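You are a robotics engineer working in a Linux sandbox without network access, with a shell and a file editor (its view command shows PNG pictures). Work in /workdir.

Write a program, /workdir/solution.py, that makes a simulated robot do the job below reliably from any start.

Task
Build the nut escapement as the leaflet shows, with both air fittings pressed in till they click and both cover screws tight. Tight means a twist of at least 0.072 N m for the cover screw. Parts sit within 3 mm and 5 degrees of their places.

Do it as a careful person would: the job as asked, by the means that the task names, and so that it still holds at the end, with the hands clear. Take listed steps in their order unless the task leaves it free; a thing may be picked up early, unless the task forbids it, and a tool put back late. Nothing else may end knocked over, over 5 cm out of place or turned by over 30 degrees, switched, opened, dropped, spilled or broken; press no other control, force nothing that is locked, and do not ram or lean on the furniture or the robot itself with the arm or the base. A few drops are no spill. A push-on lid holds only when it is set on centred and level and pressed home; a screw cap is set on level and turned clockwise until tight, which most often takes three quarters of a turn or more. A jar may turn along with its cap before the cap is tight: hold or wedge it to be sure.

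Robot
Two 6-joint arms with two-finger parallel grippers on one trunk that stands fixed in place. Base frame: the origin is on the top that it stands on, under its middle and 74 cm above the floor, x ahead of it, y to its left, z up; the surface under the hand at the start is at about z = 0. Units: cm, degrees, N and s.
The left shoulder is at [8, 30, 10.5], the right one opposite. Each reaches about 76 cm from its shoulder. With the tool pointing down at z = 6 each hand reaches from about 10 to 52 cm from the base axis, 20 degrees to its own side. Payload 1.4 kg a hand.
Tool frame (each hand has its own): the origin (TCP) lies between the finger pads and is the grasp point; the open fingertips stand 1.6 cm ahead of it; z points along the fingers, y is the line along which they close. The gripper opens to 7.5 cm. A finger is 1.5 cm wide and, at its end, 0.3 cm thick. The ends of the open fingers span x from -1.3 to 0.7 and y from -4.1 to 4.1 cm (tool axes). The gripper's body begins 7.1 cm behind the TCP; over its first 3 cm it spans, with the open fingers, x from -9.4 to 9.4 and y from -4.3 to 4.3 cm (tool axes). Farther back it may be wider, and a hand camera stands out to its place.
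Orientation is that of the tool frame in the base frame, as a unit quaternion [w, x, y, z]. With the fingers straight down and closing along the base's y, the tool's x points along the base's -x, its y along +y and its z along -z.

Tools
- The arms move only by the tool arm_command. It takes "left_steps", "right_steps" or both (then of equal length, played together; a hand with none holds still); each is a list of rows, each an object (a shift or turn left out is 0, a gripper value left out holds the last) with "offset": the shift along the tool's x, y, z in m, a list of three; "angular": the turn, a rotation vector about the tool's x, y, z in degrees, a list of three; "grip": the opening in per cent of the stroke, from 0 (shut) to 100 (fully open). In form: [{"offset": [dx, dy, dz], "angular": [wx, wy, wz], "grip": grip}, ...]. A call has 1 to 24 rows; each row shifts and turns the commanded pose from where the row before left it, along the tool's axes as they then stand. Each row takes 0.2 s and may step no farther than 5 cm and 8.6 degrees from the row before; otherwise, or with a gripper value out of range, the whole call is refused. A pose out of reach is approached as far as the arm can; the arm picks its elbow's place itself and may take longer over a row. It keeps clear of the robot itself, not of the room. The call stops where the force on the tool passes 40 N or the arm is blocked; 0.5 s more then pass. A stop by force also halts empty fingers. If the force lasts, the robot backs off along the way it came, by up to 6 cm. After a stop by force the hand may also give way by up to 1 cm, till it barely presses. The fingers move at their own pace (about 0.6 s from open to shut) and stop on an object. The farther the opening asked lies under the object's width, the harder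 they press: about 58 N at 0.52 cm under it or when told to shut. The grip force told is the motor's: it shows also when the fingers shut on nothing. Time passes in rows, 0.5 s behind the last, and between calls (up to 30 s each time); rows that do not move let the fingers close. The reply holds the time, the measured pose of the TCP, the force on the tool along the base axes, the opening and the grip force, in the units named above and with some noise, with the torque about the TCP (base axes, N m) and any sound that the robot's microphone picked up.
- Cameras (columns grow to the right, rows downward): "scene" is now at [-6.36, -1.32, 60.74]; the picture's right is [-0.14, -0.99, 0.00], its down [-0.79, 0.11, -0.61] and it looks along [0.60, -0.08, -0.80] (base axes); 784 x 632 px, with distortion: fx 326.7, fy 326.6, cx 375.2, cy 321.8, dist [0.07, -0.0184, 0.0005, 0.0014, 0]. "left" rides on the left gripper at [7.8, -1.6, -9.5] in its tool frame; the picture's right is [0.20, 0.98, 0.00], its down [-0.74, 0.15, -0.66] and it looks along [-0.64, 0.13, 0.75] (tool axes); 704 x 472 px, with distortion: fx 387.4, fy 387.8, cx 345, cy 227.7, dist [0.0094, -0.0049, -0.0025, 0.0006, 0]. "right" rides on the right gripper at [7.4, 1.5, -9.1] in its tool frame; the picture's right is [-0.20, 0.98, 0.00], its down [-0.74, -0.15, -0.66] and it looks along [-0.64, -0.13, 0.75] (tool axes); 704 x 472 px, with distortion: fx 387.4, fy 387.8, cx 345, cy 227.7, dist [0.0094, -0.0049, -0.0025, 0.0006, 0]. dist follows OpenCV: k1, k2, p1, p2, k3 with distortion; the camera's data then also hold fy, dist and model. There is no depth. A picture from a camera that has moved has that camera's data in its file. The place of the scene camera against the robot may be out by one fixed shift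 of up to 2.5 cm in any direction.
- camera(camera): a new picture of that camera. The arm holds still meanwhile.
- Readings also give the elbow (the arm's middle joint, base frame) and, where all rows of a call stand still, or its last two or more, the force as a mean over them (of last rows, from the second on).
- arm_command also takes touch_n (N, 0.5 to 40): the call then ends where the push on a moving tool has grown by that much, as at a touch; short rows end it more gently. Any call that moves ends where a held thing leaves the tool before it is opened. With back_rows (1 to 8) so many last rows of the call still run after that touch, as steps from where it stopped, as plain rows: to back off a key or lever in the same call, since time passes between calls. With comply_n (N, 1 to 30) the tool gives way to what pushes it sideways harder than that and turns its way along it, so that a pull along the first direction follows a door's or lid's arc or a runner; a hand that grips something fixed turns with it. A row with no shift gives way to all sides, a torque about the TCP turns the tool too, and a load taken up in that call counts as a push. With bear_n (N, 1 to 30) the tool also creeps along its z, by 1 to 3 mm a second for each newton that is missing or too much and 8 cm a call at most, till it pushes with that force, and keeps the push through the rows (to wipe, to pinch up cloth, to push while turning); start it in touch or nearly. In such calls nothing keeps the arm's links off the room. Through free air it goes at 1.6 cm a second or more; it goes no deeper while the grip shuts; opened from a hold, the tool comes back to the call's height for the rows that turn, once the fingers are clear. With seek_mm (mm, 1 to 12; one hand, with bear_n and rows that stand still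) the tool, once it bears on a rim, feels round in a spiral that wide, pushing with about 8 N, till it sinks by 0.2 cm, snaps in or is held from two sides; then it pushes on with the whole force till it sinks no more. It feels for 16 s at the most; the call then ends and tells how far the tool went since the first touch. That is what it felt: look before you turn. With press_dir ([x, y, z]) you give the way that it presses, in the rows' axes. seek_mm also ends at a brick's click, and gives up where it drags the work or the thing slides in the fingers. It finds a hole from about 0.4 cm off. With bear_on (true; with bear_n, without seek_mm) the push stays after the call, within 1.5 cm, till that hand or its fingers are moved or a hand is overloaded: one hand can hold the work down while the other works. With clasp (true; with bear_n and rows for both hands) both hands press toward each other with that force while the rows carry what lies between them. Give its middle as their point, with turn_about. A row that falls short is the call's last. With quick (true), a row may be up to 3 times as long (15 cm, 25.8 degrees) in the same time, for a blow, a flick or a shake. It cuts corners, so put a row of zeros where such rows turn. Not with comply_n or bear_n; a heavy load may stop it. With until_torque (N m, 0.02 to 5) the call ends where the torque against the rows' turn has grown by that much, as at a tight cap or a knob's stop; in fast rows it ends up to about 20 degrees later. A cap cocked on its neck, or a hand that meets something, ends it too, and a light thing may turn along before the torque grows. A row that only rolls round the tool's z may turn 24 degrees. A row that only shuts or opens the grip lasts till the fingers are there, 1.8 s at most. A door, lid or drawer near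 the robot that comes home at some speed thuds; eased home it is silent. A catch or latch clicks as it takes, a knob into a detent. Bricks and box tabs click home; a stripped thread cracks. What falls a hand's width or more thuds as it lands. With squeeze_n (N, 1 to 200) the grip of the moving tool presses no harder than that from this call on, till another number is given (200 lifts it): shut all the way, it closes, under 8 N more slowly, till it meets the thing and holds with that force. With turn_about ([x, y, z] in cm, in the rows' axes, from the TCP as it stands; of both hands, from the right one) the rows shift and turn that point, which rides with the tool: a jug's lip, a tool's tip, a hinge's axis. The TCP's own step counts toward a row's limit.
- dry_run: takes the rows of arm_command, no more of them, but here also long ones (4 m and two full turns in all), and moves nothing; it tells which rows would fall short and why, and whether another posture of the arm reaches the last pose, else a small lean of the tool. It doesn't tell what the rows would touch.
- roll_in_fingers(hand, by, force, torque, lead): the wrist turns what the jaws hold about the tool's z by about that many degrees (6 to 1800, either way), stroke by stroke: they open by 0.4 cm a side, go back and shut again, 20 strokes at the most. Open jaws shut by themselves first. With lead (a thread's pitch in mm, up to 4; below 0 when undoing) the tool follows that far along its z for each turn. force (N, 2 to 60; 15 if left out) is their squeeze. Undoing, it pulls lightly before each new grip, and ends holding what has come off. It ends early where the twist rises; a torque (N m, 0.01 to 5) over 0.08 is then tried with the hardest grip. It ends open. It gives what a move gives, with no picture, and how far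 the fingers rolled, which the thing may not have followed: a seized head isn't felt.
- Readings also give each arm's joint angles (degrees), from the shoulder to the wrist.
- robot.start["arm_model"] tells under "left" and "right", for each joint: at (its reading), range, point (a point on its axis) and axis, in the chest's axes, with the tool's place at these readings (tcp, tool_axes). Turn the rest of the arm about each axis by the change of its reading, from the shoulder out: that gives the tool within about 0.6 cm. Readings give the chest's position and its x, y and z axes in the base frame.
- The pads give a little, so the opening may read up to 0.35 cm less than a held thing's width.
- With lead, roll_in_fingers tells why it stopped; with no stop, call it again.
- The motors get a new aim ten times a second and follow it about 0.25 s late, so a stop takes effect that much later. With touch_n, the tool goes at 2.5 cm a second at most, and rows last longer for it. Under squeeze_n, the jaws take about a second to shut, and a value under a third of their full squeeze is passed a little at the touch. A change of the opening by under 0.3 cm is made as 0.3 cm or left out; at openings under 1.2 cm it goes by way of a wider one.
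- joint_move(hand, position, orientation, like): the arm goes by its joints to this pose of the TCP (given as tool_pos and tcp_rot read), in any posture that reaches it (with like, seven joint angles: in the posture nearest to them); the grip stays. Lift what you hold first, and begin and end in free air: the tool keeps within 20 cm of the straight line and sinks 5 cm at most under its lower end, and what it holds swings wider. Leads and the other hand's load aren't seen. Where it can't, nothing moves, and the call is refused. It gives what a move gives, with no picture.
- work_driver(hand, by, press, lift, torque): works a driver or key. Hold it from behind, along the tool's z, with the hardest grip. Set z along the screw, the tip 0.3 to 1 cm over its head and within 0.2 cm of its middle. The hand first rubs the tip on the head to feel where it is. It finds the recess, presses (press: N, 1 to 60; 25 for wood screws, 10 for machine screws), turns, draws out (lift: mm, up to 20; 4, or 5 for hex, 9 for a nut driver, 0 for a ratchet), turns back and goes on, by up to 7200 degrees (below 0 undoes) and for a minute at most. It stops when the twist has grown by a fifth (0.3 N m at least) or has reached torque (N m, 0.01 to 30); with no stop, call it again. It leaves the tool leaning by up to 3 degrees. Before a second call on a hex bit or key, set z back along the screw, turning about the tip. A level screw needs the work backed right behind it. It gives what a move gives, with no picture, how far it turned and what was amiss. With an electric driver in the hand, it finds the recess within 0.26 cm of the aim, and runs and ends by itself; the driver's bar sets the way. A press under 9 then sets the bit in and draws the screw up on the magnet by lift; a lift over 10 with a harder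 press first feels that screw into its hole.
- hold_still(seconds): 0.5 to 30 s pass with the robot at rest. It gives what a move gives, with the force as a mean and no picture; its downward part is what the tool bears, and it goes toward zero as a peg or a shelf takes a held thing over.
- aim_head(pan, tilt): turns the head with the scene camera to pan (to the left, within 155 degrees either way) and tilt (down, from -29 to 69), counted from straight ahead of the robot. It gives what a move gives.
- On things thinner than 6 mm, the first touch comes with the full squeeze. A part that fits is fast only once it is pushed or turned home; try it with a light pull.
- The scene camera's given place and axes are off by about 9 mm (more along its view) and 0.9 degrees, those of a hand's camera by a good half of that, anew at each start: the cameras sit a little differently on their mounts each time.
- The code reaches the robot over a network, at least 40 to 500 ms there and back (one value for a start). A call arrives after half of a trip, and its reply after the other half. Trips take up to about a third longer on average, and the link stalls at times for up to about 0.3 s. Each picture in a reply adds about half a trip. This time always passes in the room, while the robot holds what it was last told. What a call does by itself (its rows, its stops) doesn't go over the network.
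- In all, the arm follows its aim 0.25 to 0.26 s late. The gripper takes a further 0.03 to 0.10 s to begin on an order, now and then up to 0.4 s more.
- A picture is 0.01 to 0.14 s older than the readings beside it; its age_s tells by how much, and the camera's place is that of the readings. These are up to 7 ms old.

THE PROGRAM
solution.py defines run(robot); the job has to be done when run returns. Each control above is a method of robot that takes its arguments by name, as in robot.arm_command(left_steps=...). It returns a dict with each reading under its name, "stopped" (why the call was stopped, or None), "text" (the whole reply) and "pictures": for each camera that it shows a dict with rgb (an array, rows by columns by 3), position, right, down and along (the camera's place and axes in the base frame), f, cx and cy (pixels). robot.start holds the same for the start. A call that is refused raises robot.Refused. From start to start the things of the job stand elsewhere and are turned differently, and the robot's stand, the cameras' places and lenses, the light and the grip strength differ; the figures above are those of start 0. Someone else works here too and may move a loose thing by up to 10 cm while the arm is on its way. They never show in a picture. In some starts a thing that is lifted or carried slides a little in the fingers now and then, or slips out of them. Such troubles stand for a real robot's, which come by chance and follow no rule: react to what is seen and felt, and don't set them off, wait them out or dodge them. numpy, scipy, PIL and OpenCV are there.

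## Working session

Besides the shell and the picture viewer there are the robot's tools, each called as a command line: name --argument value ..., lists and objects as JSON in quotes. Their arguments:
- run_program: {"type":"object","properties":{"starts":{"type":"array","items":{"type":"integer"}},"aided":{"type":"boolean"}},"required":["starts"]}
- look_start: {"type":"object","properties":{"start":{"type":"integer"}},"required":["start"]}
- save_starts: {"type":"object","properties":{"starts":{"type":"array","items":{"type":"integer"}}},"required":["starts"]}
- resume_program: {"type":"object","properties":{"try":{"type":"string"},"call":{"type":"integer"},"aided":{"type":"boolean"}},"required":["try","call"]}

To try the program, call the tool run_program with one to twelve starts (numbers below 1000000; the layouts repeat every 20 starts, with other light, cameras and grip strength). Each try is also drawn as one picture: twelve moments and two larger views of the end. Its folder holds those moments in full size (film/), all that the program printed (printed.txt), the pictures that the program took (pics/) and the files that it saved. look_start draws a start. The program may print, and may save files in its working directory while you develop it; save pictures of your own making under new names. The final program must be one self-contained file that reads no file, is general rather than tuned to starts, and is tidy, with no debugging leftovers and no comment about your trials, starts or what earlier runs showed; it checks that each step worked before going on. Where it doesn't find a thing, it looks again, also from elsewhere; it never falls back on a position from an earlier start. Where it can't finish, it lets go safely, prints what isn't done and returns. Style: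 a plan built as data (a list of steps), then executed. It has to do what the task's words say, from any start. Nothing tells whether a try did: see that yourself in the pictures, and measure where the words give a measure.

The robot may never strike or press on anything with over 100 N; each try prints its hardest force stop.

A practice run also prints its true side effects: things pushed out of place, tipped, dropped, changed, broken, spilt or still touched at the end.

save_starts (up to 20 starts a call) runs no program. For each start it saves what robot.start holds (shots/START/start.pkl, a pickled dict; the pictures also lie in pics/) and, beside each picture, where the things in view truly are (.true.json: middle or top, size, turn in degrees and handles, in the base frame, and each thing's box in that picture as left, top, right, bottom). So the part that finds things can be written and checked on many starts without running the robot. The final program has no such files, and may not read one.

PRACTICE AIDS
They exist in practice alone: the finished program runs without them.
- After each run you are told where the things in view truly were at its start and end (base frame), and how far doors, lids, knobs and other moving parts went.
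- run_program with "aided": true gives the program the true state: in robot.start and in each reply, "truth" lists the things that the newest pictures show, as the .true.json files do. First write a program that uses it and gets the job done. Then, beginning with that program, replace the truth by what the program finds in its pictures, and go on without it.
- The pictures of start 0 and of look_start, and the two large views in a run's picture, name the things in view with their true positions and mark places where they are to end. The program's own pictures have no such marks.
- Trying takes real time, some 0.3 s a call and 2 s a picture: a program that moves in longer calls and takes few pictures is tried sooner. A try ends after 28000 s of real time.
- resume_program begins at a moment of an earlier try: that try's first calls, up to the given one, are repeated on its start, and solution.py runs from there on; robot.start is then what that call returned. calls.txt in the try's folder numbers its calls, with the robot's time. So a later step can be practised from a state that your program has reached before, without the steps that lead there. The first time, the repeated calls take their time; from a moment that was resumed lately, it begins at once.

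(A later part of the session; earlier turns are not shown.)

```bash
cd /workdir/dev; wc -l *.py | tail -60; cat a_geom.py b_shape.py
```

```text
    74 m_parts.py
     9 mo.py
    55 mock.py
    18 mont.py
     6 mv.py
    58 mv0.py
    15 p1.py
    28 p2.py
    39 p3.py
    47 p4.py
    19 p5.py
    24 p6.py
    20 p7.py
     8 parse4.py
    41 q1.py
    13 reach.py
    13 rect.py
    19 st.py
    11 t1.py
    24 t10.py
    11 t11.py
    16 t12.py
    26 t13.py
     6 t14.py
    18 t15.py
    22 t16.py
    46 t17.py
     8 t18.py
    10 t19.py
    10 t2.py
    31 t20.py
    13 t21.py
    11 t22.py
    28 t23.py
    18 t24.py
    16 t25.py
    31 t3.py
    10 t30.py
    14 t31.py
    12 t32.py
    12 t33.py
    16 t34.py
     6 t35.py
    11 t36.py
     4 t37.py
    19 t38.py
     8 t39.py
    17 t4.py
     9 t40.py
    11 t41.py
    11 t42.py
    28 t5.py
    13 t6.py
    30 t7.py
    18 t8.py
    27 t9.py
     6 truth.py
   141 vis0.py
    88 x_debug.py
  4474 total
import functools
import itertools
import math

import cv2
import numpy as np
from scipy.ndimage import maximum_filter
from scipy.spatial import ConvexHull
from scipy.spatial.transform import Rotation


# ---------------------------------------------------------------------------
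# Poses: 4 x 4 matrices, lengths in cm, angles in degrees
# ---------------------------------------------------------------------------

X, Y, Z = np.eye(3)


def unit(v):
    v = np.asarray(v, float)
    return v / np.maximum(np.linalg.norm(v, axis=-1, keepdims=True), 1e-12)


def norm(v):
    return float(np.linalg.norm(v))


def wrap(angle):
    return (angle + 180.0) % 360.0 - 180.0


def rotation(vector):
    return cv2.Rodrigues(np.radians(np.asarray(vector, float)))[0]


def rotation_vector(matrix):
    return Rotation.from_matrix(matrix[:3, :3]).as_rotvec(degrees=True)


def pose(position=(0, 0, 0), matrix=None):
    result = np.eye(4)
    result[:3, 3] = position
    if matrix is not None:
        result[:3, :3] = matrix
    return result


def shift(x=0.0, y=0.0, z=0.0):
    return pose((x, y, z))


def turn(axis, angle):
    return pose(matrix=rotation(np.asarray(axis, float) * angle))


def flat(x, y, z=0.0, yaw=0.0):
    return shift(x, y, z) @ turn(Z, yaw)


def inverse(p):
    return pose(-p[:3, :3].T @ p[:3, 3], p[:3, :3].T)


def apply(p, points):
    return np.asarray(points, float) @ p[:3, :3].T + p[:3, 3]


def twist_of(p):
    return np.r_[p[:3, 3], rotation_vector(p)]


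def from_twist(twist):
    return pose(twist[:3], rotation(twist[3:]))


def yaw_of(p):
    return math.degrees(math.atan2(p[1, 0] - p[0, 1], p[0, 0] + p[1, 1]))


def angle_between(a, b):
    return math.degrees(math.acos(np.clip(unit(a) @ unit(b), -1.0, 1.0)))


def tilt_of(p):
    return angle_between(p[:3, 2], Z)


def swing(a, b):
    """The smallest rotation that takes direction a to direction b."""
    return rotation(unit(np.cross(a, b) + 1e-12) * angle_between(a, b))


def between(a, b, share):
    step = rotation_vector(a[:3, :3].T @ b[:3, :3])
    return pose(a[:3, 3] + share * (b[:3, 3] - a[:3, 3]), a[:3, :3] @ rotation(share * step))

from a_geom import *


# ---------------------------------------------------------------------------
# Shapes: the edges that a camera sees, and convex blocks that hide and collide
# ---------------------------------------------------------------------------

class Block:
    def __init__(self, corners, colour):
        self.corners, self.colour = np.array(corners, float), colour
        self.hull = ConvexHull(self.corners)
        self.planes = np.unique(self.hull.equations.round(5), axis=0)

    def skin(self, spacing):
        """Evenly scattered points of the surface and their normals."""
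        a, b, c = self.corners[self.hull.simplices].transpose(1, 0, 2)
        area = np.cumsum(np.linalg.norm(np.cross(b - a, c - a), axis=1) / 2)
        index = np.arange(max(6, int(area[-1] / spacing ** 2))) + 0.5
        face = np.searchsorted(area, index / len(index) * area[-1])
        root, share = np.sqrt(index * 0.7548777 % 1)[:, None], (index * 0.5698403 % 1)[:, None]
        return a[face] + root * (b[face] - a[face] + share * (c[face] - b[face])), self.hull.equations[face, :3]


def ring(centre, radius, axis=Z, count=16):
    """Points of a circle and its tangents there."""
    angles = np.arange(count)[:, None] * 2 * np.pi / count
    u, v = swing(Z, axis)[:, :2].T
    return centre + radius * (np.cos(angles) * u + np.sin(angles) * v), np.cos(angles) * v - np.sin(angles) * u


class Shape:
    def __init__(self, spacing=0.25):
        self.spacing = spacing
        self.marks = np.zeros((0, 7))
        self.rods, self.blocks, self.outlines = [], [], {}

    def mark(self, points, tangents, weight):
        if weight:
            rows = np.c_[points, np.broadcast_to(tangents, points.shape), np.full(len(points), weight)]
            self.marks = np.vstack([self.marks, rows])
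        return self

    def line(self, a, b, weight=1.0):
        a, b = np.array(a, float), np.array(b, float)
        count = max(2, round(norm(b - a) / self.spacing))
        return self.mark(a + (b - a) * (np.arange(count)[:, None] + 0.5) / count, unit(b - a), weight)

    def loop(self, corners, weight=1.0):
        for a, b in zip(corners, corners[1:] + corners[:1]):
            self.line(a, b, weight)
        return self

    def circle(self, centre, radius, axis=Z, weight=1.0):
        return self.mark(*ring(np.array(centre, float), radius, axis), weight)

    def block(self, corners, colour):
        self.blocks.append(Block(corners, colour))
        return self

    def prism(self, outline, low, high, colour, weight=1.0, foot=0.5):
        top, bottom = ([(x, y, z) for x, y in outline] for z in (high, low))
        for a, b in zip(top, bottom):
            self.line(a, b, 0.7 * weight)
        return self.loop(top, weight).loop(bottom, foot * weight).block(top + bottom, colour)

    def box(self, xs, ys, zs, colour, **weights):
        return self.prism([(xs[0], ys[0]), (xs[1], ys[0]), (xs[1], ys[1]), (xs[0], ys[1])], *zs, colour, **weights)

    def hexagon(self, radius, low, high, colour):
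        return self.prism(ring(np.zeros(3), radius, count=6)[0][:, :2], low, high, colour, weight=0.7, foot=1.0)

    def rod(self, a, b, radius, colour, ends=(1.0, 1.0)):
        a, b = np.array(a, float), np.array(b, float)
        self.rods.append((a, b, radius, max(2, round(norm(b - a) / min(self.spacing, radius)))))
        self.circle(a, radius, unit(b - a), ends[0]).circle(b, radius, unit(b - a), ends[1])
        return self.block(np.vstack([ring(end, radius, unit(b - a), 10)[0] for end in (a, b)]), colour)

    def holes(self, spots, radius, heights):
        for (x, y), z in itertools.product(spots, heights):
            self.circle((x, y, z), radius)
        return self

    def add(self, other, placed, weight=1.0):
        marks = other.marks
        self.marks = np.vstack([self.marks, np.c_[apply(placed, marks[:, :3]), marks[:, 3:6] @ placed[:3, :3].T,
                                                  marks[:, 6] * weight]])
        self.rods += [(apply(placed, a), apply(placed, b), radius, count) for a, b, radius, count in other.rods]
        self.blocks += [Block(apply(placed, block.corners), block.colour) for block in other.blocks]
        return self

    def corners(self):
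        return np.vstack([block.corners for block in self.blocks])

    def middle(self):
        return (self.corners.min(axis=0) + self.corners.max(axis=0)) / 2

    def radius(self):
        return float(np.linalg.norm(self.corners - self.middle, axis=1).max())

    def skin(self):
        """Points of the surface, their normals and their colours."""
        spacing = math.sqrt(sum(block.hull.area for block in self.blocks) / 300)
        skins = [block.skin(spacing) for block in self.blocks]
        colours = [[block.colour] * len(points) for block, (points, _) in zip(self.blocks, skins)]
        return np.vstack([s[0] for s in skins]), np.vstack([s[1] for s in skins]), np.concatenate(colours)

    def edges(self, eye):
        """Rows of point, tangent and weight for the edges that show from there."""
        rows = [self.marks]
        for a, b, radius, count in self.rods:
            axis = unit(b - a)
            toward = eye - a - axis * ((eye - a) @ axis)
            near = radius / max(norm(toward), 1.01 * radius)
            along = a + (b - a) * (np.arange(count)[:, None] + 0.5) / count
            for side in (1, -1):
                offset = near * unit(toward) + side * math.sqrt(1 - near ** 2) * np.cross(axis, unit(toward))
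                rows.append(np.c_[along + radius * offset, np.tile(axis, (count, 1)), np.ones(count)])
        rows = np.vstack(rows)
        return rows[~self.hides(eye, rows[:, :3])]

    def hides(self, eye, points, grow=-0.015):
        """Which of the points lie behind the shape."""
        hidden = np.zeros(len(points), bool)
        for block in self.blocks:
            start = block.planes[:, :3] @ eye + block.planes[:, 3] - grow
            end = points @ block.planes[:, :3].T + block.planes[:, 3] - grow
            crossing = start / np.where(start == end, 1e-9, start - end)
            enters = np.where((start > 0) & (end < start), crossing, 0.0).max(axis=1, initial=0.0)
            leaves = np.where((start <= 0) & (end > start), crossing, 1.0).min(axis=1, initial=1.0)
            hidden |= (enters < leaves) & ~((start > 0) & (end > 0)).any(axis=1)
        return hidden

    def gap(self, points):
        """About how far each point is from the shape; below zero inside it."""
        return np.min([(points @ block.planes[:, :3].T + block.planes[:, 3]).max(axis=-1)
                       for block in self.blocks], axis=0)

    def outline(self, eye):
        """Edges, coloured points inside the silhouette and points just outside it, from about that direction."""
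        key = tuple(np.round(unit(eye - self.middle) * 7).astype(int))
        if key not in self.outlines:
            eye = self.middle + unit(key) * (25.0 + 2 * self.radius)
            points, normals, colours = self.skin
            front = ~self.hides(eye, points)
            margin = 0.25 + 0.03 * self.radius
            shell = points + 2 * margin * normals
            beside = ~self.hides(eye, eye + 3 * (shell - eye), margin)
            edges = self.edges(eye)
            self.outlines[key] = (edges[::1 + len(edges) // 160], points[front], colours[front],
                                  shell[beside], colours[beside])
        return self.outlines[key]


def span(half):
    return -half, half


def strip_shape(width, height, rows, colour):
    """The plate, a rail or the cover: pin holes at the ends and screw holes in the middle."""
    shape = Shape(0.3).box(span(5.99), span(width / 2 - 0.007), (0, height), colour)
    shape.holes(itertools.product(span(4.5), rows), 0.35, (0, height))
    return shape.holes(itertools.product([0], rows), 0.29, (0, height))


def cover_shape():
    shape = strip_shape(4.8, 0.77, span(1.65), "amber")
    return shape.rod((2.6, 0, 0.77), (2.6, 0, 1.75), 0.94, "dark").circle((2.6, 0, 1.75), 0.64)


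def guide_shape():
    return Shape(0.2).box(span(0.993), span(2.99), (0, 1.78), "red").holes([(0, -2), (0, 2)], 0.35, (0, 1.78))


def shuttle_shape():
    shape, side, high, floor, tail = Shape(0.2), 1.195, 2.78, 0.76, 0.95
    for xs, ys, top in ((span(side), (-3.3, -2.2), high), (span(side), (-0.39, 1.1), high), ((0.7, side), (-3.3, 1.1), high),
                        (span(side), (-3.3, 1.1), floor), (span(side), span(3.3), floor), (span(side), (1.0, 3.3), tail)):
        shape.box(xs, ys, (0, top), "light", weight=0)
    rim = [(-side, -3.3, 0), (side, -3.3, 0), (side, 1.1, tail), (-side, 1.1, tail),
           (-side, -0.39, floor), (0.7, -0.39, floor), (0.7, -2.2, floor), (-side, -2.2, floor)]
    for x, y, z in rim:
        shape.line((x, y, z), (x, y, high), 0.7)
    shape.loop([(x, y, high) for x, y, _ in rim]).loop(rim[4:], 0.5)
    shape.loop([(-side, 1.1, tail), (side, 1.1, tail), (side, 3.3, tail), (-side, 3.3, tail)])
    shape.loop([(-side, -3.3, 0), (side, -3.3, 0), (side, 3.3, 0), (-side, 3.3, 0)], 0.7)
    for x in span(side):
        shape.line((x, 3.3, 0), (x, 3.3, tail))
    return shape.holes([(0, 2.3)], 0.38, (0, tail))


def cylinder_shape():
    shape = Shape(0.2).box(span(1.49), span(2.195), (0, 2.78), "grey").holes([(0, -1.3), (0, 1.3)], 0.35, (0, 2.78))
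    shape.rod((0, -2.2, 1.62), (0, -3.85, 1.62), 0.4, "grey", ends=(0.5, 0))
    shape.rod((0, -4.43, 0.3), (0, -4.43, 1.1), 0.28, "grey", ends=(0, 0))
    return shape.box(span(0.59), (-5.02, -3.85), (1.1, 2.2), "dark", foot=1.0)


def fitting_shape():
    shape = Shape(0.15).rod((0, 0, 0.04), (0, 0, 0.77), 0.29, "chrome", ends=(1, 0)).hexagon(0.63, 0.77, 2.28, "chrome")
    return shape.rod((0, 0, 2.28), (0, 0, 2.68), 0.632, "blue").circle((0, 0, 2.68), 0.303)


def sensor_shape():
    shape = Shape(0.2).rod((0, 0, 0.1), (0, 0, 3.27), 0.6, "chrome", ends=(1, 0)).hexagon(0.925, 1.69, 2.07, "chrome")
    return shape.rod((0, 0, 3.27), (0, 0, 5.03), 0.68, "orange")


def screw_shape():
    return Shape(0.15).rod((0, 0, 0.05), (0, 0, 3.5), 0.245, "chrome", ends=(0.7, 0)).rod((0, 0, 3.5), (0, 0, 3.8), 0.44, "chrome")


def base_shape():
    shape = Shape(0.45).box(span(9.73), span(7.745), (0, 1.8), "dark", foot=0.2)
    shape.spacing = 0.2
    shape.box((3.53, 5.47), (-6.29, -5.33), (1.8, 2.58), "grey", foot=0.3)
    pins = [(x, y, 4.18) for x in (-7.25, 1.75) for y in (-4.9, -1.6)]
    for x, y, top in pins + [(6.8, -4.45, 3.05), (6.8, -0.45, 3.05), (4.5, 3.45, 2.87), (4.5, 6.05, 2.87)]:
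        shape.rod((x, y, 1.8), (x, y, top), 0.29, "grey", ends=(0.3, 1))
    return shape.holes([(-2.75, -4.9), (-2.75, -1.6)], 0.3, [1.8])


def rest_shape(length):
    shape = Shape(0.4).box(span(3.4), span(length / 2), (0, 0.4), "brown", weight=0.7)
    for xs in ((-3.5, -2.7), (2.7, 3.5)):
        shape.box(xs, span(length / 2), (0.4, 1.2), "brown", foot=0.3)
    return shape


def stand_shape():
    shape = Shape(0.3).box(span(7.0), span(1.99), (0, 2.38), "grey", foot=0.3)
    return shape.holes([(-5, 0), (0, 0)], 0.35, [2.38]).holes([(5, 0)], 0.65, [2.38])


def holder_shape():
    return Shape(0.3).box(span(4.5), span(1.99), (0, 2.58), "grey", foot=0.3)


def driver_shape():
    shape = Shape(0.4).rod((-10.1, 0, 1.55), (-8.9, 0, 1.55), 1.4, "brass", ends=(0.5, 0.5))
    shape.rod((-8.9, 0, 1.55), (-3.3, 0, 1.55), 1.55, "dark", ends=(0, 0))
    shape.rod((-3.3, 0, 1.55), (-0.2, 0, 1.55), 1.3, "brass", ends=(0.5, 0.3))
    return shape.rod((-0.2, 0, 1.55), (10.0, 0, 1.55), 0.33, "grey", ends=(0, 0))


def leaflet_shape():
    face = [(-21.0, -9.1, 0.1), (21.0, -9.1, 0.1), (21.0, 5.5, 26.4), (-21.0, 5.5, 26.4)]
    return Shape(1.0).loop(face).block(face + [(x, 9.6, 0.1) for x in span(21.0)], "light")


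@functools.lru_cache(maxsize=None)
def fingers_shape(opening):
    """Both fingers in the tool frame."""
    shape = Shape(0.25)
    for side in (1, -1):
        def at(x, y, z):
            return np.array([x, side * (opening / 2 + y), z])
        tip, far_tip, outer_tip = at(0.71, -0.03, 1.27), at(-0.45, -0.03, 1.29), at(0.71, 0.24, 1.27)
        root, kink, knee = at(1.05, 0.22, -5.58), at(0.81, 0.66, -1.5), at(0.87, 2.08, -5.08)
        flank, shoulder = at(-2.28, 0.01, -0.78), at(-4.78, 0.19, -3.58)
        shape.line(tip, root, 0.4).line(tip, far_tip, 1.5).line(tip, outer_tip, 2.0).line(far_tip, flank)
        shape.line(flank, shoulder).line(outer_tip, kink).line(kink, knee)
        waist = tip + 0.4 * (root - tip)
        shape.block([tip, far_tip, outer_tip, flank, kink, waist], "dark")
        shape.block([flank, kink, waist, knee, root, shoulder], "dark")
    return shape


@functools.lru_cache(maxsize=None)
def jaws_shape(opening):
    """The fingers up to the gripper's body, a little on the large side."""
    shape = Shape()
    for side in (1, -1):
        tip = [(0.72, -0.03, 1.45), (-0.46, -0.03, 1.45), (0.72, 0.28, 1.45), (-0.46, 0.28, 1.45)]
        waist = [(0.88, 0.0, -1.5), (0.85, 0.7, -1.5), (-2.95, 0.0, -1.5), (-2.95, 0.7, -1.5)]
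        root = [(1.1, 0.1, -6.6), (1.0, 2.15, -5.0), (1.0, 2.15, -6.6), (-6.2, 0.1, -4.9), (-6.0, 1.9, -5.0),
                (-9.4, 0.1, -6.4), (-9.4, 1.5, -6.6)]
        for corners in (tip + waist, waist + root):
            shape.block([(x, side * (opening / 2 + y), z) for x, y, z in corners], "dark")
    return shape


@functools.lru_cache(maxsize=None)
def hand_shape(opening):
    """The whole gripper with its camera."""
    shape = Shape().add(jaws_shape(opening), np.eye(4))
    shape.box((-9.4, 1.0), span(4.6), (-10.0, -6.6), "dark", weight=0)
    shape.box((-8.0, -0.8), span(3.6), (-19.0, -10.0), "dark", weight=0)
    camera = [(9.7, -8.1), (11.3, -9.9), (8.0, -13.5), (5.9, -11.0), (0.0, -14.0), (0.0, -16.0)]
    for corners in (camera[:4], camera[2:]):
        shape.block([(x, y, z) for x, z in corners for y in span(4.0)], "dark")
    return shape
```

```bash
cd /workdir/dev; cat c_vision.py
```

```text
from b_shape import *


# ---------------------------------------------------------------------------
# Pictures, and fitting a shape's edges to them
# ---------------------------------------------------------------------------

# Each colour's range of warmth, greenness and brightness, as logarithms counted from the mat's.
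COLOURS = {"mat": ((-0.25, 0.2), (-0.15, 0.15), (-9, 9)),
           "grey": ((0.2, 0.9), (-0.13, 0.13), (-9, 9)),
           "chrome": ((0.15, 0.9), (-0.13, 0.13), (-9, 9)),
           "light": ((0.3, 0.95), (-0.13, 0.13), (-0.2, 9)),
           "dark": ((0.2, 0.85), (-0.13, 0.13), (-9, 0.3)),
           "brass": ((0.95, 9), (0.09, 9), (-9, 9)),
           "amber": ((0.75, 1.9), (0.02, 0.35), (-9, 0.4)),
           "brown": ((0.85, 1.8), (-0.2, 0.05), (-9, 9)),
           "red": ((0.8, 9), (-9, -0.25), (-9, 9)),
           "orange": ((1.3, 9), (-0.38, 0.2), (-0.3, 9)),
           "blue": ((-9, -0.2), (-0.25, 0.35), (-9, 9))}
COLOUR_INDEX = {name: index for index, name in enumerate(COLOURS)}
DIRECTIONS = 8


def tones(rgb):
    red, green, blue = np.log(cv2.GaussianBlur(rgb.astype(np.float32), (0, 0), 0.7) + 6).transpose(2, 0, 1)
    return np.stack([red - blue, green - blue - 0.55 * (red - blue), (red + green + blue) / 3])


def mat_tone(rgb):
    """The tone of the blue mat, which fills much of the picture."""
    values = tones(rgb).reshape(3, -1)
    bluish = values[0] < np.percentile(values[0], 12) + 0.1
    return np.median(values[:, bluish], axis=1)


class Picture:
    def __init__(self, data, mat):
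        self.rgb, self.mat = data["rgb"], mat
        self.focal = np.array([data["f"], data.get("fy", data["f"])])
        self.centre = np.array([data["cx"], data["cy"]])
        self.lens = np.array(data.get("dist", np.zeros(5)), float)
        self.size = np.array(self.rgb.shape[1::-1])
        self.image = cv2.GaussianBlur(self.rgb.astype(np.float32) / 255, (0, 0), 0.6)
        self.blind = np.zeros(self.rgb.shape[:2], np.uint8)

    def project(self, points):
        """Pixels of points in the camera's frame."""
        depth = np.maximum(points[..., 2], 0.5)
        x, y = np.clip(points[..., 0] / depth, -3, 3), np.clip(points[..., 1] / depth, -3, 3)
        k1, k2, p1, p2, k3 = self.lens
        r = np.minimum(x * x + y * y, 2.6)
        bulge = 1 + r * (k1 + r * (k2 + r * k3))
        return self.centre + self.focal * np.stack([x * bulge + 2 * p1 * x * y + p2 * (r + 2 * x * x),
                                                    y * bulge + 2 * p2 * x * y + p1 * (r + 2 * y * y)], axis=-1)

    def rays(self, pixels):
        plane = ((np.array(pixels, float) - self.centre) / self.focal).reshape(-1, 1, 2)
        return np.c_[cv2.undistortPoints(plane, np.eye(3), self.lens).reshape(-1, 2), np.ones(len(plane))]

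    def at(self, layer, pixels):
        columns, rows = np.clip(np.round(pixels), 0, self.size - 1).astype(int).T
        return layer[..., rows, columns]

    def shows(self, pixels):
        return ((pixels > 3) & (pixels < self.size - 4)).all(axis=-1) & (self.at(self.blind, pixels) == 0)

    def silhouette(self, shape, seen, margin=0):
        layer = np.zeros_like(self.blind)
        for block in shape.blocks:
            corners = apply(seen, block.corners)
            if corners[:, 2].min() > 0.5:
                cv2.fillConvexPoly(layer, cv2.convexHull(np.round(self.project(corners)).astype(np.int32)), 1)
        return cv2.dilate(layer, np.ones((2 * margin + 1,) * 2, np.uint8))

    def colours(self):
        """For each colour, how well each pixel has it."""
        values = tones(self.rgb) - self.mat[:, None, None].astype(np.float32)
        layers = {name: np.min([np.clip(0.5 + np.minimum(value - low, high - value) / soft, 0, 1)
                                for value, (low, high), soft in zip(values, ranges, (0.16, 0.08, 0.4))], axis=0)
                  for name, ranges in COLOURS.items()}
        glare = np.clip((self.image[..., :2].min(axis=2) - 0.85) / 0.1, 0, 0.8)
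        for name, alike in (("brass", glare), ("amber", glare), ("grey", glare), ("chrome", glare),
                            ("light", 0.7 * layers["grey"]), ("dark", 0.5 * layers["grey"])):
            layers[name] = np.maximum(layers[name], alike)
        return np.array(list(layers.values()))

    def slopes(self):
        """For each direction, how clearly each pixel lies on an edge with that normal."""
        across, down = (cv2.Sobel(self.image, -1, *order) / 8 for order in ((1, 0), (0, 1)))
        xx, yy, xy = (across ** 2).sum(axis=2), (down ** 2).sum(axis=2), (across * down).sum(axis=2)
        contrast = (xx + yy) / (self.image.mean(axis=2) + 0.15) ** 2
        angle = np.arctan2(2 * xy, xx - yy)
        return np.array([contrast / (contrast + 0.07 ** 2) * np.maximum(np.cos(angle - 2 * np.pi * k / DIRECTIONS), 0) ** 2
                         for k in range(DIRECTIONS)], np.float32)

    def crossings(self, pixels, normals, reach):
        """Offsets and strengths of the strongest edges across each normal."""
        steps = np.arange(-reach - 1.5, reach + 1.6, 0.5)
        profile = sum(cv2.remap(self.image, ((pixels + aside * normals[:, ::-1] * (-1, 1))[:, None]
                                             + steps[:, None] * normals[:, None]).astype(np.float32),
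                                None, cv2.INTER_CUBIC, borderMode=cv2.BORDER_REPLICATE) for aside in (-1, 0, 1)) / 3
        slope = np.linalg.norm(profile[:, 2:] - profile[:, :-2], axis=2)
        before, here, after = slope[:, :-2], slope[:, 1:-1], slope[:, 2:]
        peak = (here > before) & (here >= after)
        strength = peak * here / (profile[:, 2:-2].mean(axis=2) + 0.15)
        offset = steps[2:-2] + peak * 0.25 * (before - after) / np.minimum(before - 2 * here + after, -1e-9)
        best = np.argsort(-strength, axis=1)[:, :5]
        return np.take_along_axis(offset, best, 1), np.take_along_axis(strength, best, 1)


class View:
    """A shape to be found in a picture, and the screens (shape and pose in the camera's frame) that may hide it."""

    def __init__(self, picture, shape, screens=()):
        self.picture, self.shape, self.screens = picture, shape, screens

    def scale(self, seen):
        """Pixels to the centimetre."""
        return self.picture.focal[0] / norm(apply(seen, self.shape.middle))

    def open_to_sight(self, points):
        clear = self.picture.shows(self.picture.project(points)) & (points[:, 2] > 2)
        for shape, seen in self.screens:
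            back = inverse(seen)
            clear[clear] = ~shape.hides(back[:3, 3], apply(back, points[clear]), 0.06)
        return clear

    def edges(self, seen):
        """Points, weights, pixels and normals of the edges in sight, and their share of all that face the camera."""
        rows = self.shape.edges(inverse(seen)[:3, 3])
        points = apply(seen, rows[:, :3])
        pixels = self.picture.project(points)
        run = self.picture.project(points + 0.01 * rows[:, 3:6] @ seen[:3, :3].T) - pixels
        keep = self.open_to_sight(points) & (np.linalg.norm(run, axis=1) * points[:, 2] > 0.002 * self.picture.focal[0])
        return rows[keep, :3], rows[keep, 6], pixels[keep], unit(run[keep])[:, ::-1] * (-1, 1), keep.sum() / max(len(keep), 1)

    def shifts(self, seen, points, normals):
        """How each edge point moves along its normal, in pixels, as the pose changes."""
        local = apply(seen, points)
        scaled = normals * self.picture.focal / local[:, 2:]
        along = np.c_[scaled, -(scaled * local[:, :2]).sum(axis=1) / local[:, 2]] @ seen[:3, :3]
        return np.c_[along, np.radians(np.cross(points, along))]

    def colouring(self, seen):
        """How well the silhouette has the shape's colours, and how well its surroundings lack them."""
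        _, inner, inner_colours, outer, outer_colours = self.shape.outline(inverse(seen)[:3, 3])
        means = []
        for points, colours, mirroring in ((inner, inner_colours, 0.5), (outer, outer_colours, 0.0)):
            points = apply(seen, points)
            clear = self.open_to_sight(points)
            layers = self.picture.at(self.picture.colours, self.picture.project(points[clear]))
            values = layers[[COLOUR_INDEX[colour] for colour in colours[clear]], np.arange(clear.sum())]
            values = np.maximum(values, mirroring * (colours[clear] == "chrome"))
            means.append((values.sum() + 0.5) / (len(values) + 1))
        return float(means[0]), float(1 - means[1])


class Match:
    """A pose in the camera's frame, its spread, and the share of the edges that the picture bears out."""

    def __init__(self, seen, spread, support=0.0, in_sight=0.0, count=0):
        self.seen, self.spread, self.support, self.in_sight, self.count = seen, spread, support, in_sight, count


def nearest_edges(offsets, strengths, expected, blur):
    """The likely offset of each edge point and the trust in it."""
    odds = strengths ** 2 / (strengths ** 2 + 0.06 ** 2) * np.sqrt(np.minimum(strengths, 0.6))
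    odds = odds * np.exp(-0.5 * ((offsets - expected[:, None]) / blur) ** 2)
    total = odds.sum(axis=1)
    return (odds * offsets).sum(axis=1) / np.maximum(total, 1e-12), total / (total + 0.03)


def fit(views, start, expected, spread, blur):
    """Moves a pose till the edges lie on the pictures' edges, starting from 'blur' pixels off."""
    seen, stiffness = start, np.linalg.inv(spread)
    for blur in np.geomspace(max(blur, 1.0), 0.7, 3 + int(2.2 * math.log(max(blur, 1.0)))):
        found = []
        for view in views:
            points, weights, pixels, normals, in_sight = view.edges(seen)
            if len(points) < 8:
                return Match(expected, spread)
            found.append((view, points, weights, pixels, normals,
                          view.picture.crossings(pixels, normals, max(3, round(2.5 * blur)))))
        for _ in range(3):
            total, pull = stiffness.copy(), -stiffness @ twist_of(inverse(expected) @ seen)
            borne, weight = 0.0, 0.0
            for view, points, weights, pixels, normals, crossings in found:
                moved = ((view.picture.project(apply(seen, points)) - pixels) * normals).sum(axis=1)
                offset, trust = nearest_edges(*crossings, moved, blur)
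                shifts = view.shifts(seen, points, normals)
                weighted = shifts.T * trust * weights / (2 * blur) ** 2
                total, pull = total + weighted @ shifts, pull + weighted @ (offset - moved)
                borne, weight = borne + trust @ weights, weight + weights.sum()
            seen = seen @ from_twist(np.linalg.solve(total, pull))
    return Match(seen, np.linalg.inv(total), borne / weight, in_sight, len(points))


def best_fit(views, expected, spread, tries=1):
    """The best of several fits that start scattered as widely as the pose is uncertain."""
    points, _, _, normals, _ = views[0].edges(expected)
    if len(points) < 8:
        return Match(expected, spread)
    shifts = views[0].shifts(expected, points, normals)
    blur = math.sqrt(((shifts @ spread) * shifts).sum(axis=1).mean())
    scatter = np.random.default_rng(0).multivariate_normal(np.zeros(6), spread, tries)
    matches = [fit(views, expected, expected, spread, min(blur, 14.0))]
    for index, twist in enumerate(scatter[1:]):
        matches.append(fit(views, expected @ from_twist(twist * (index > 0)), expected, spread, min(blur / 2, 3 + index % 3 * 3)))
    return max(matches, key=lambda match: match.support * match.count ** 0.25
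               * (1 - 0.002 * surprise(twist_of(inverse(expected) @ match.seen), spread)))


def surprise(change, spread):
    return float(change @ np.linalg.solve(spread, change))


def spread_of(*deviations):
    return np.diag(np.square(np.array(deviations, float)))


def carrier(relative):
    """What a small change of one frame does to another, which has the pose 'relative' in the first."""
    axes, origin = relative[:3, :3], relative[:3, 3]
    return np.block([[axes.T, axes.T @ np.radians(np.cross(np.eye(3), origin)).T], [np.zeros((3, 3)), axes.T]])


def carried(spread, relative):
    return carrier(relative) @ spread @ carrier(relative).T


# ---------------------------------------------------------------------------
# Searching a picture for a shape that lies in a known way, anywhere and turned anyhow
# ---------------------------------------------------------------------------

TILE = 48


class Search:
    def __init__(self, picture, camera, taken, blind):
        """'camera' is the camera's pose; 'taken' marks the pixels of other things and 'blind' those of the robot."""
        self.picture, self.camera, self.blind = picture, camera, blind
        self.taken = np.maximum(taken, blind).astype(np.float32)
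        self.stacks = {}

    def stack(self, step):
        """Edge layers, then colour layers, then layers for the lack of each colour, one cell to 'step' pixels."""
        if step not in self.stacks:
            free, seeing = 1 - self.taken, 1 - self.blind
            slopes = np.array([cv2.dilate(layer, np.ones((step | 1,) * 2, np.uint8)) for layer in self.picture.slopes])
            layers = np.vstack([(1.4 * slopes - 0.8 * slopes.mean(axis=0)) * seeing + 0.2 * (1 - seeing),
                                self.picture.colours * free + 0.4 * self.taken,
                                (1 - self.picture.colours) * free + 0.7 * self.taken]).astype(np.float32)
            cells = np.array([cv2.GaussianBlur(cv2.blur(layer, (step | 1,) * 2)[::step, ::step], (0, 0), 0.6) for layer in layers])
            width = TILE // step
            padded = np.pad(cells, ((0, 0), (width, width), (width, width)), constant_values=0.25)
            self.stacks[step] = np.lib.stride_tricks.sliding_window_view(padded, (width, width), axis=(1, 2))
        return self.stacks[step]

    def on_plane(self, pixels, height):
        rays = self.picture.rays(pixels) @ self.camera[:3, :3].T
        return self.camera[:3, 3] + rays * (height - self.camera[2, 3]) / np.minimum(rays[:, 2:], -0.05)

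    def scores(self, shape, placed, step):
        """How well the shape matches at each shift within a tile."""
        seen = inverse(self.camera) @ placed
        edges, inner, inner_colours, outer, outer_colours = shape.outline(inverse(seen)[:3, 3])
        pixels = self.picture.project(apply(seen, np.vstack([edges[:, :3], inner, outer, edges[:, :3] + 0.05 * edges[:, 3:6]])))
        run = pixels[-len(edges):] - pixels[:len(edges)]
        layers = np.r_[np.round(np.arctan2(run[:, 0], -run[:, 1]) / np.pi * DIRECTIONS).astype(int) % DIRECTIONS,
                       [DIRECTIONS + COLOUR_INDEX[colour] for colour in inner_colours],
                       [DIRECTIONS + len(COLOURS) + COLOUR_INDEX[colour] for colour in outer_colours]].astype(int)
        weights = np.r_[0.5 * edges[:, 6] / edges[:, 6].sum(), np.full(len(inner), 0.33 / len(inner)),
                        np.full(len(outer), 0.17 / max(len(outer), 1))].astype(np.float32)
        stack = self.stack(step)
        cells = np.round(pixels[:-len(edges)] / step).astype(int) + TILE // step - TILE // step // 2
        columns, rows = np.clip(cells, 0, np.array(stack.shape[2:0:-1]) - 1).T
        return np.tensordot(weights, stack[layers, rows, columns], 1)

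    def candidates(self, shape, lying, period, allowed, count):
        """The best poses, each 'lying' moved and turned in the plane; the looks repeat every 'period' degrees."""
        middle = apply(lying, shape.middle)
        lying = shift(-middle[0], -middle[1]) @ lying
        own = self.picture.colours[[COLOUR_INDEX[colour] for colour in set(shape.skin[2])]].max(axis=0) * (1 - self.taken)
        own, found = cv2.blur(own, (3, 3)), []
        for u, v in itertools.product(*(range(TILE // 2, size + TILE // 2, TILE) for size in self.picture.size)):
            spot = self.on_plane([(u, v)], middle[2])[0]
            distance = norm(spot - self.camera[:3, 3])
            scale = self.picture.focal[0] / apply(inverse(self.camera), spot)[2]
            half = TILE // 2 + int(0.3 * shape.radius * scale)
            coloured = own[max(v - half, 0):v + half, max(u - half, 0):u + half]
            if not allowed(spot, 0.13 * distance) or (coloured > 0.5).sum() < min(0.25 * (shape.radius * scale) ** 2, 250):
                continue
            step = max(size for size in (1, 2, 3, 4, 6, 8) if size <= max(1, (0.12 + 0.04 * shape.radius) * scale))
            turns = np.arange(0, period, period / math.ceil(period / min(20, 3.2 * math.degrees(step / scale / shape.radius))))
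            scores = np.array([self.scores(shape, flat(*spot[:2], yaw=yaw) @ lying, step) for yaw in turns])
            peaks = (scores == maximum_filter(scores, (3, 7, 7), mode=("wrap", "nearest", "nearest"))) & (scores > 0.8 * scores.max())
            for index, row, column in np.argwhere(peaks):
                pixel = np.array([u, v]) + (np.array([column, row]) - TILE // step // 2) * step
                found.append((scores[index, row, column], self.on_plane([pixel], middle[2])[0], turns[index]))
        chosen = []
        for _, spot, yaw in sorted(found, key=lambda item: -item[0]):
            if len(chosen) < count and allowed(spot, 0.0) and all(
                    norm(spot - other) > 0.3 + 0.15 * shape.radius or abs(wrap((yaw - turned) * 360 / period)) * period / 360 > 25
                    for other, turned in chosen):
                chosen.append((spot, yaw))
        return [flat(*spot[:2], yaw=yaw) @ lying for spot, yaw in chosen]
```

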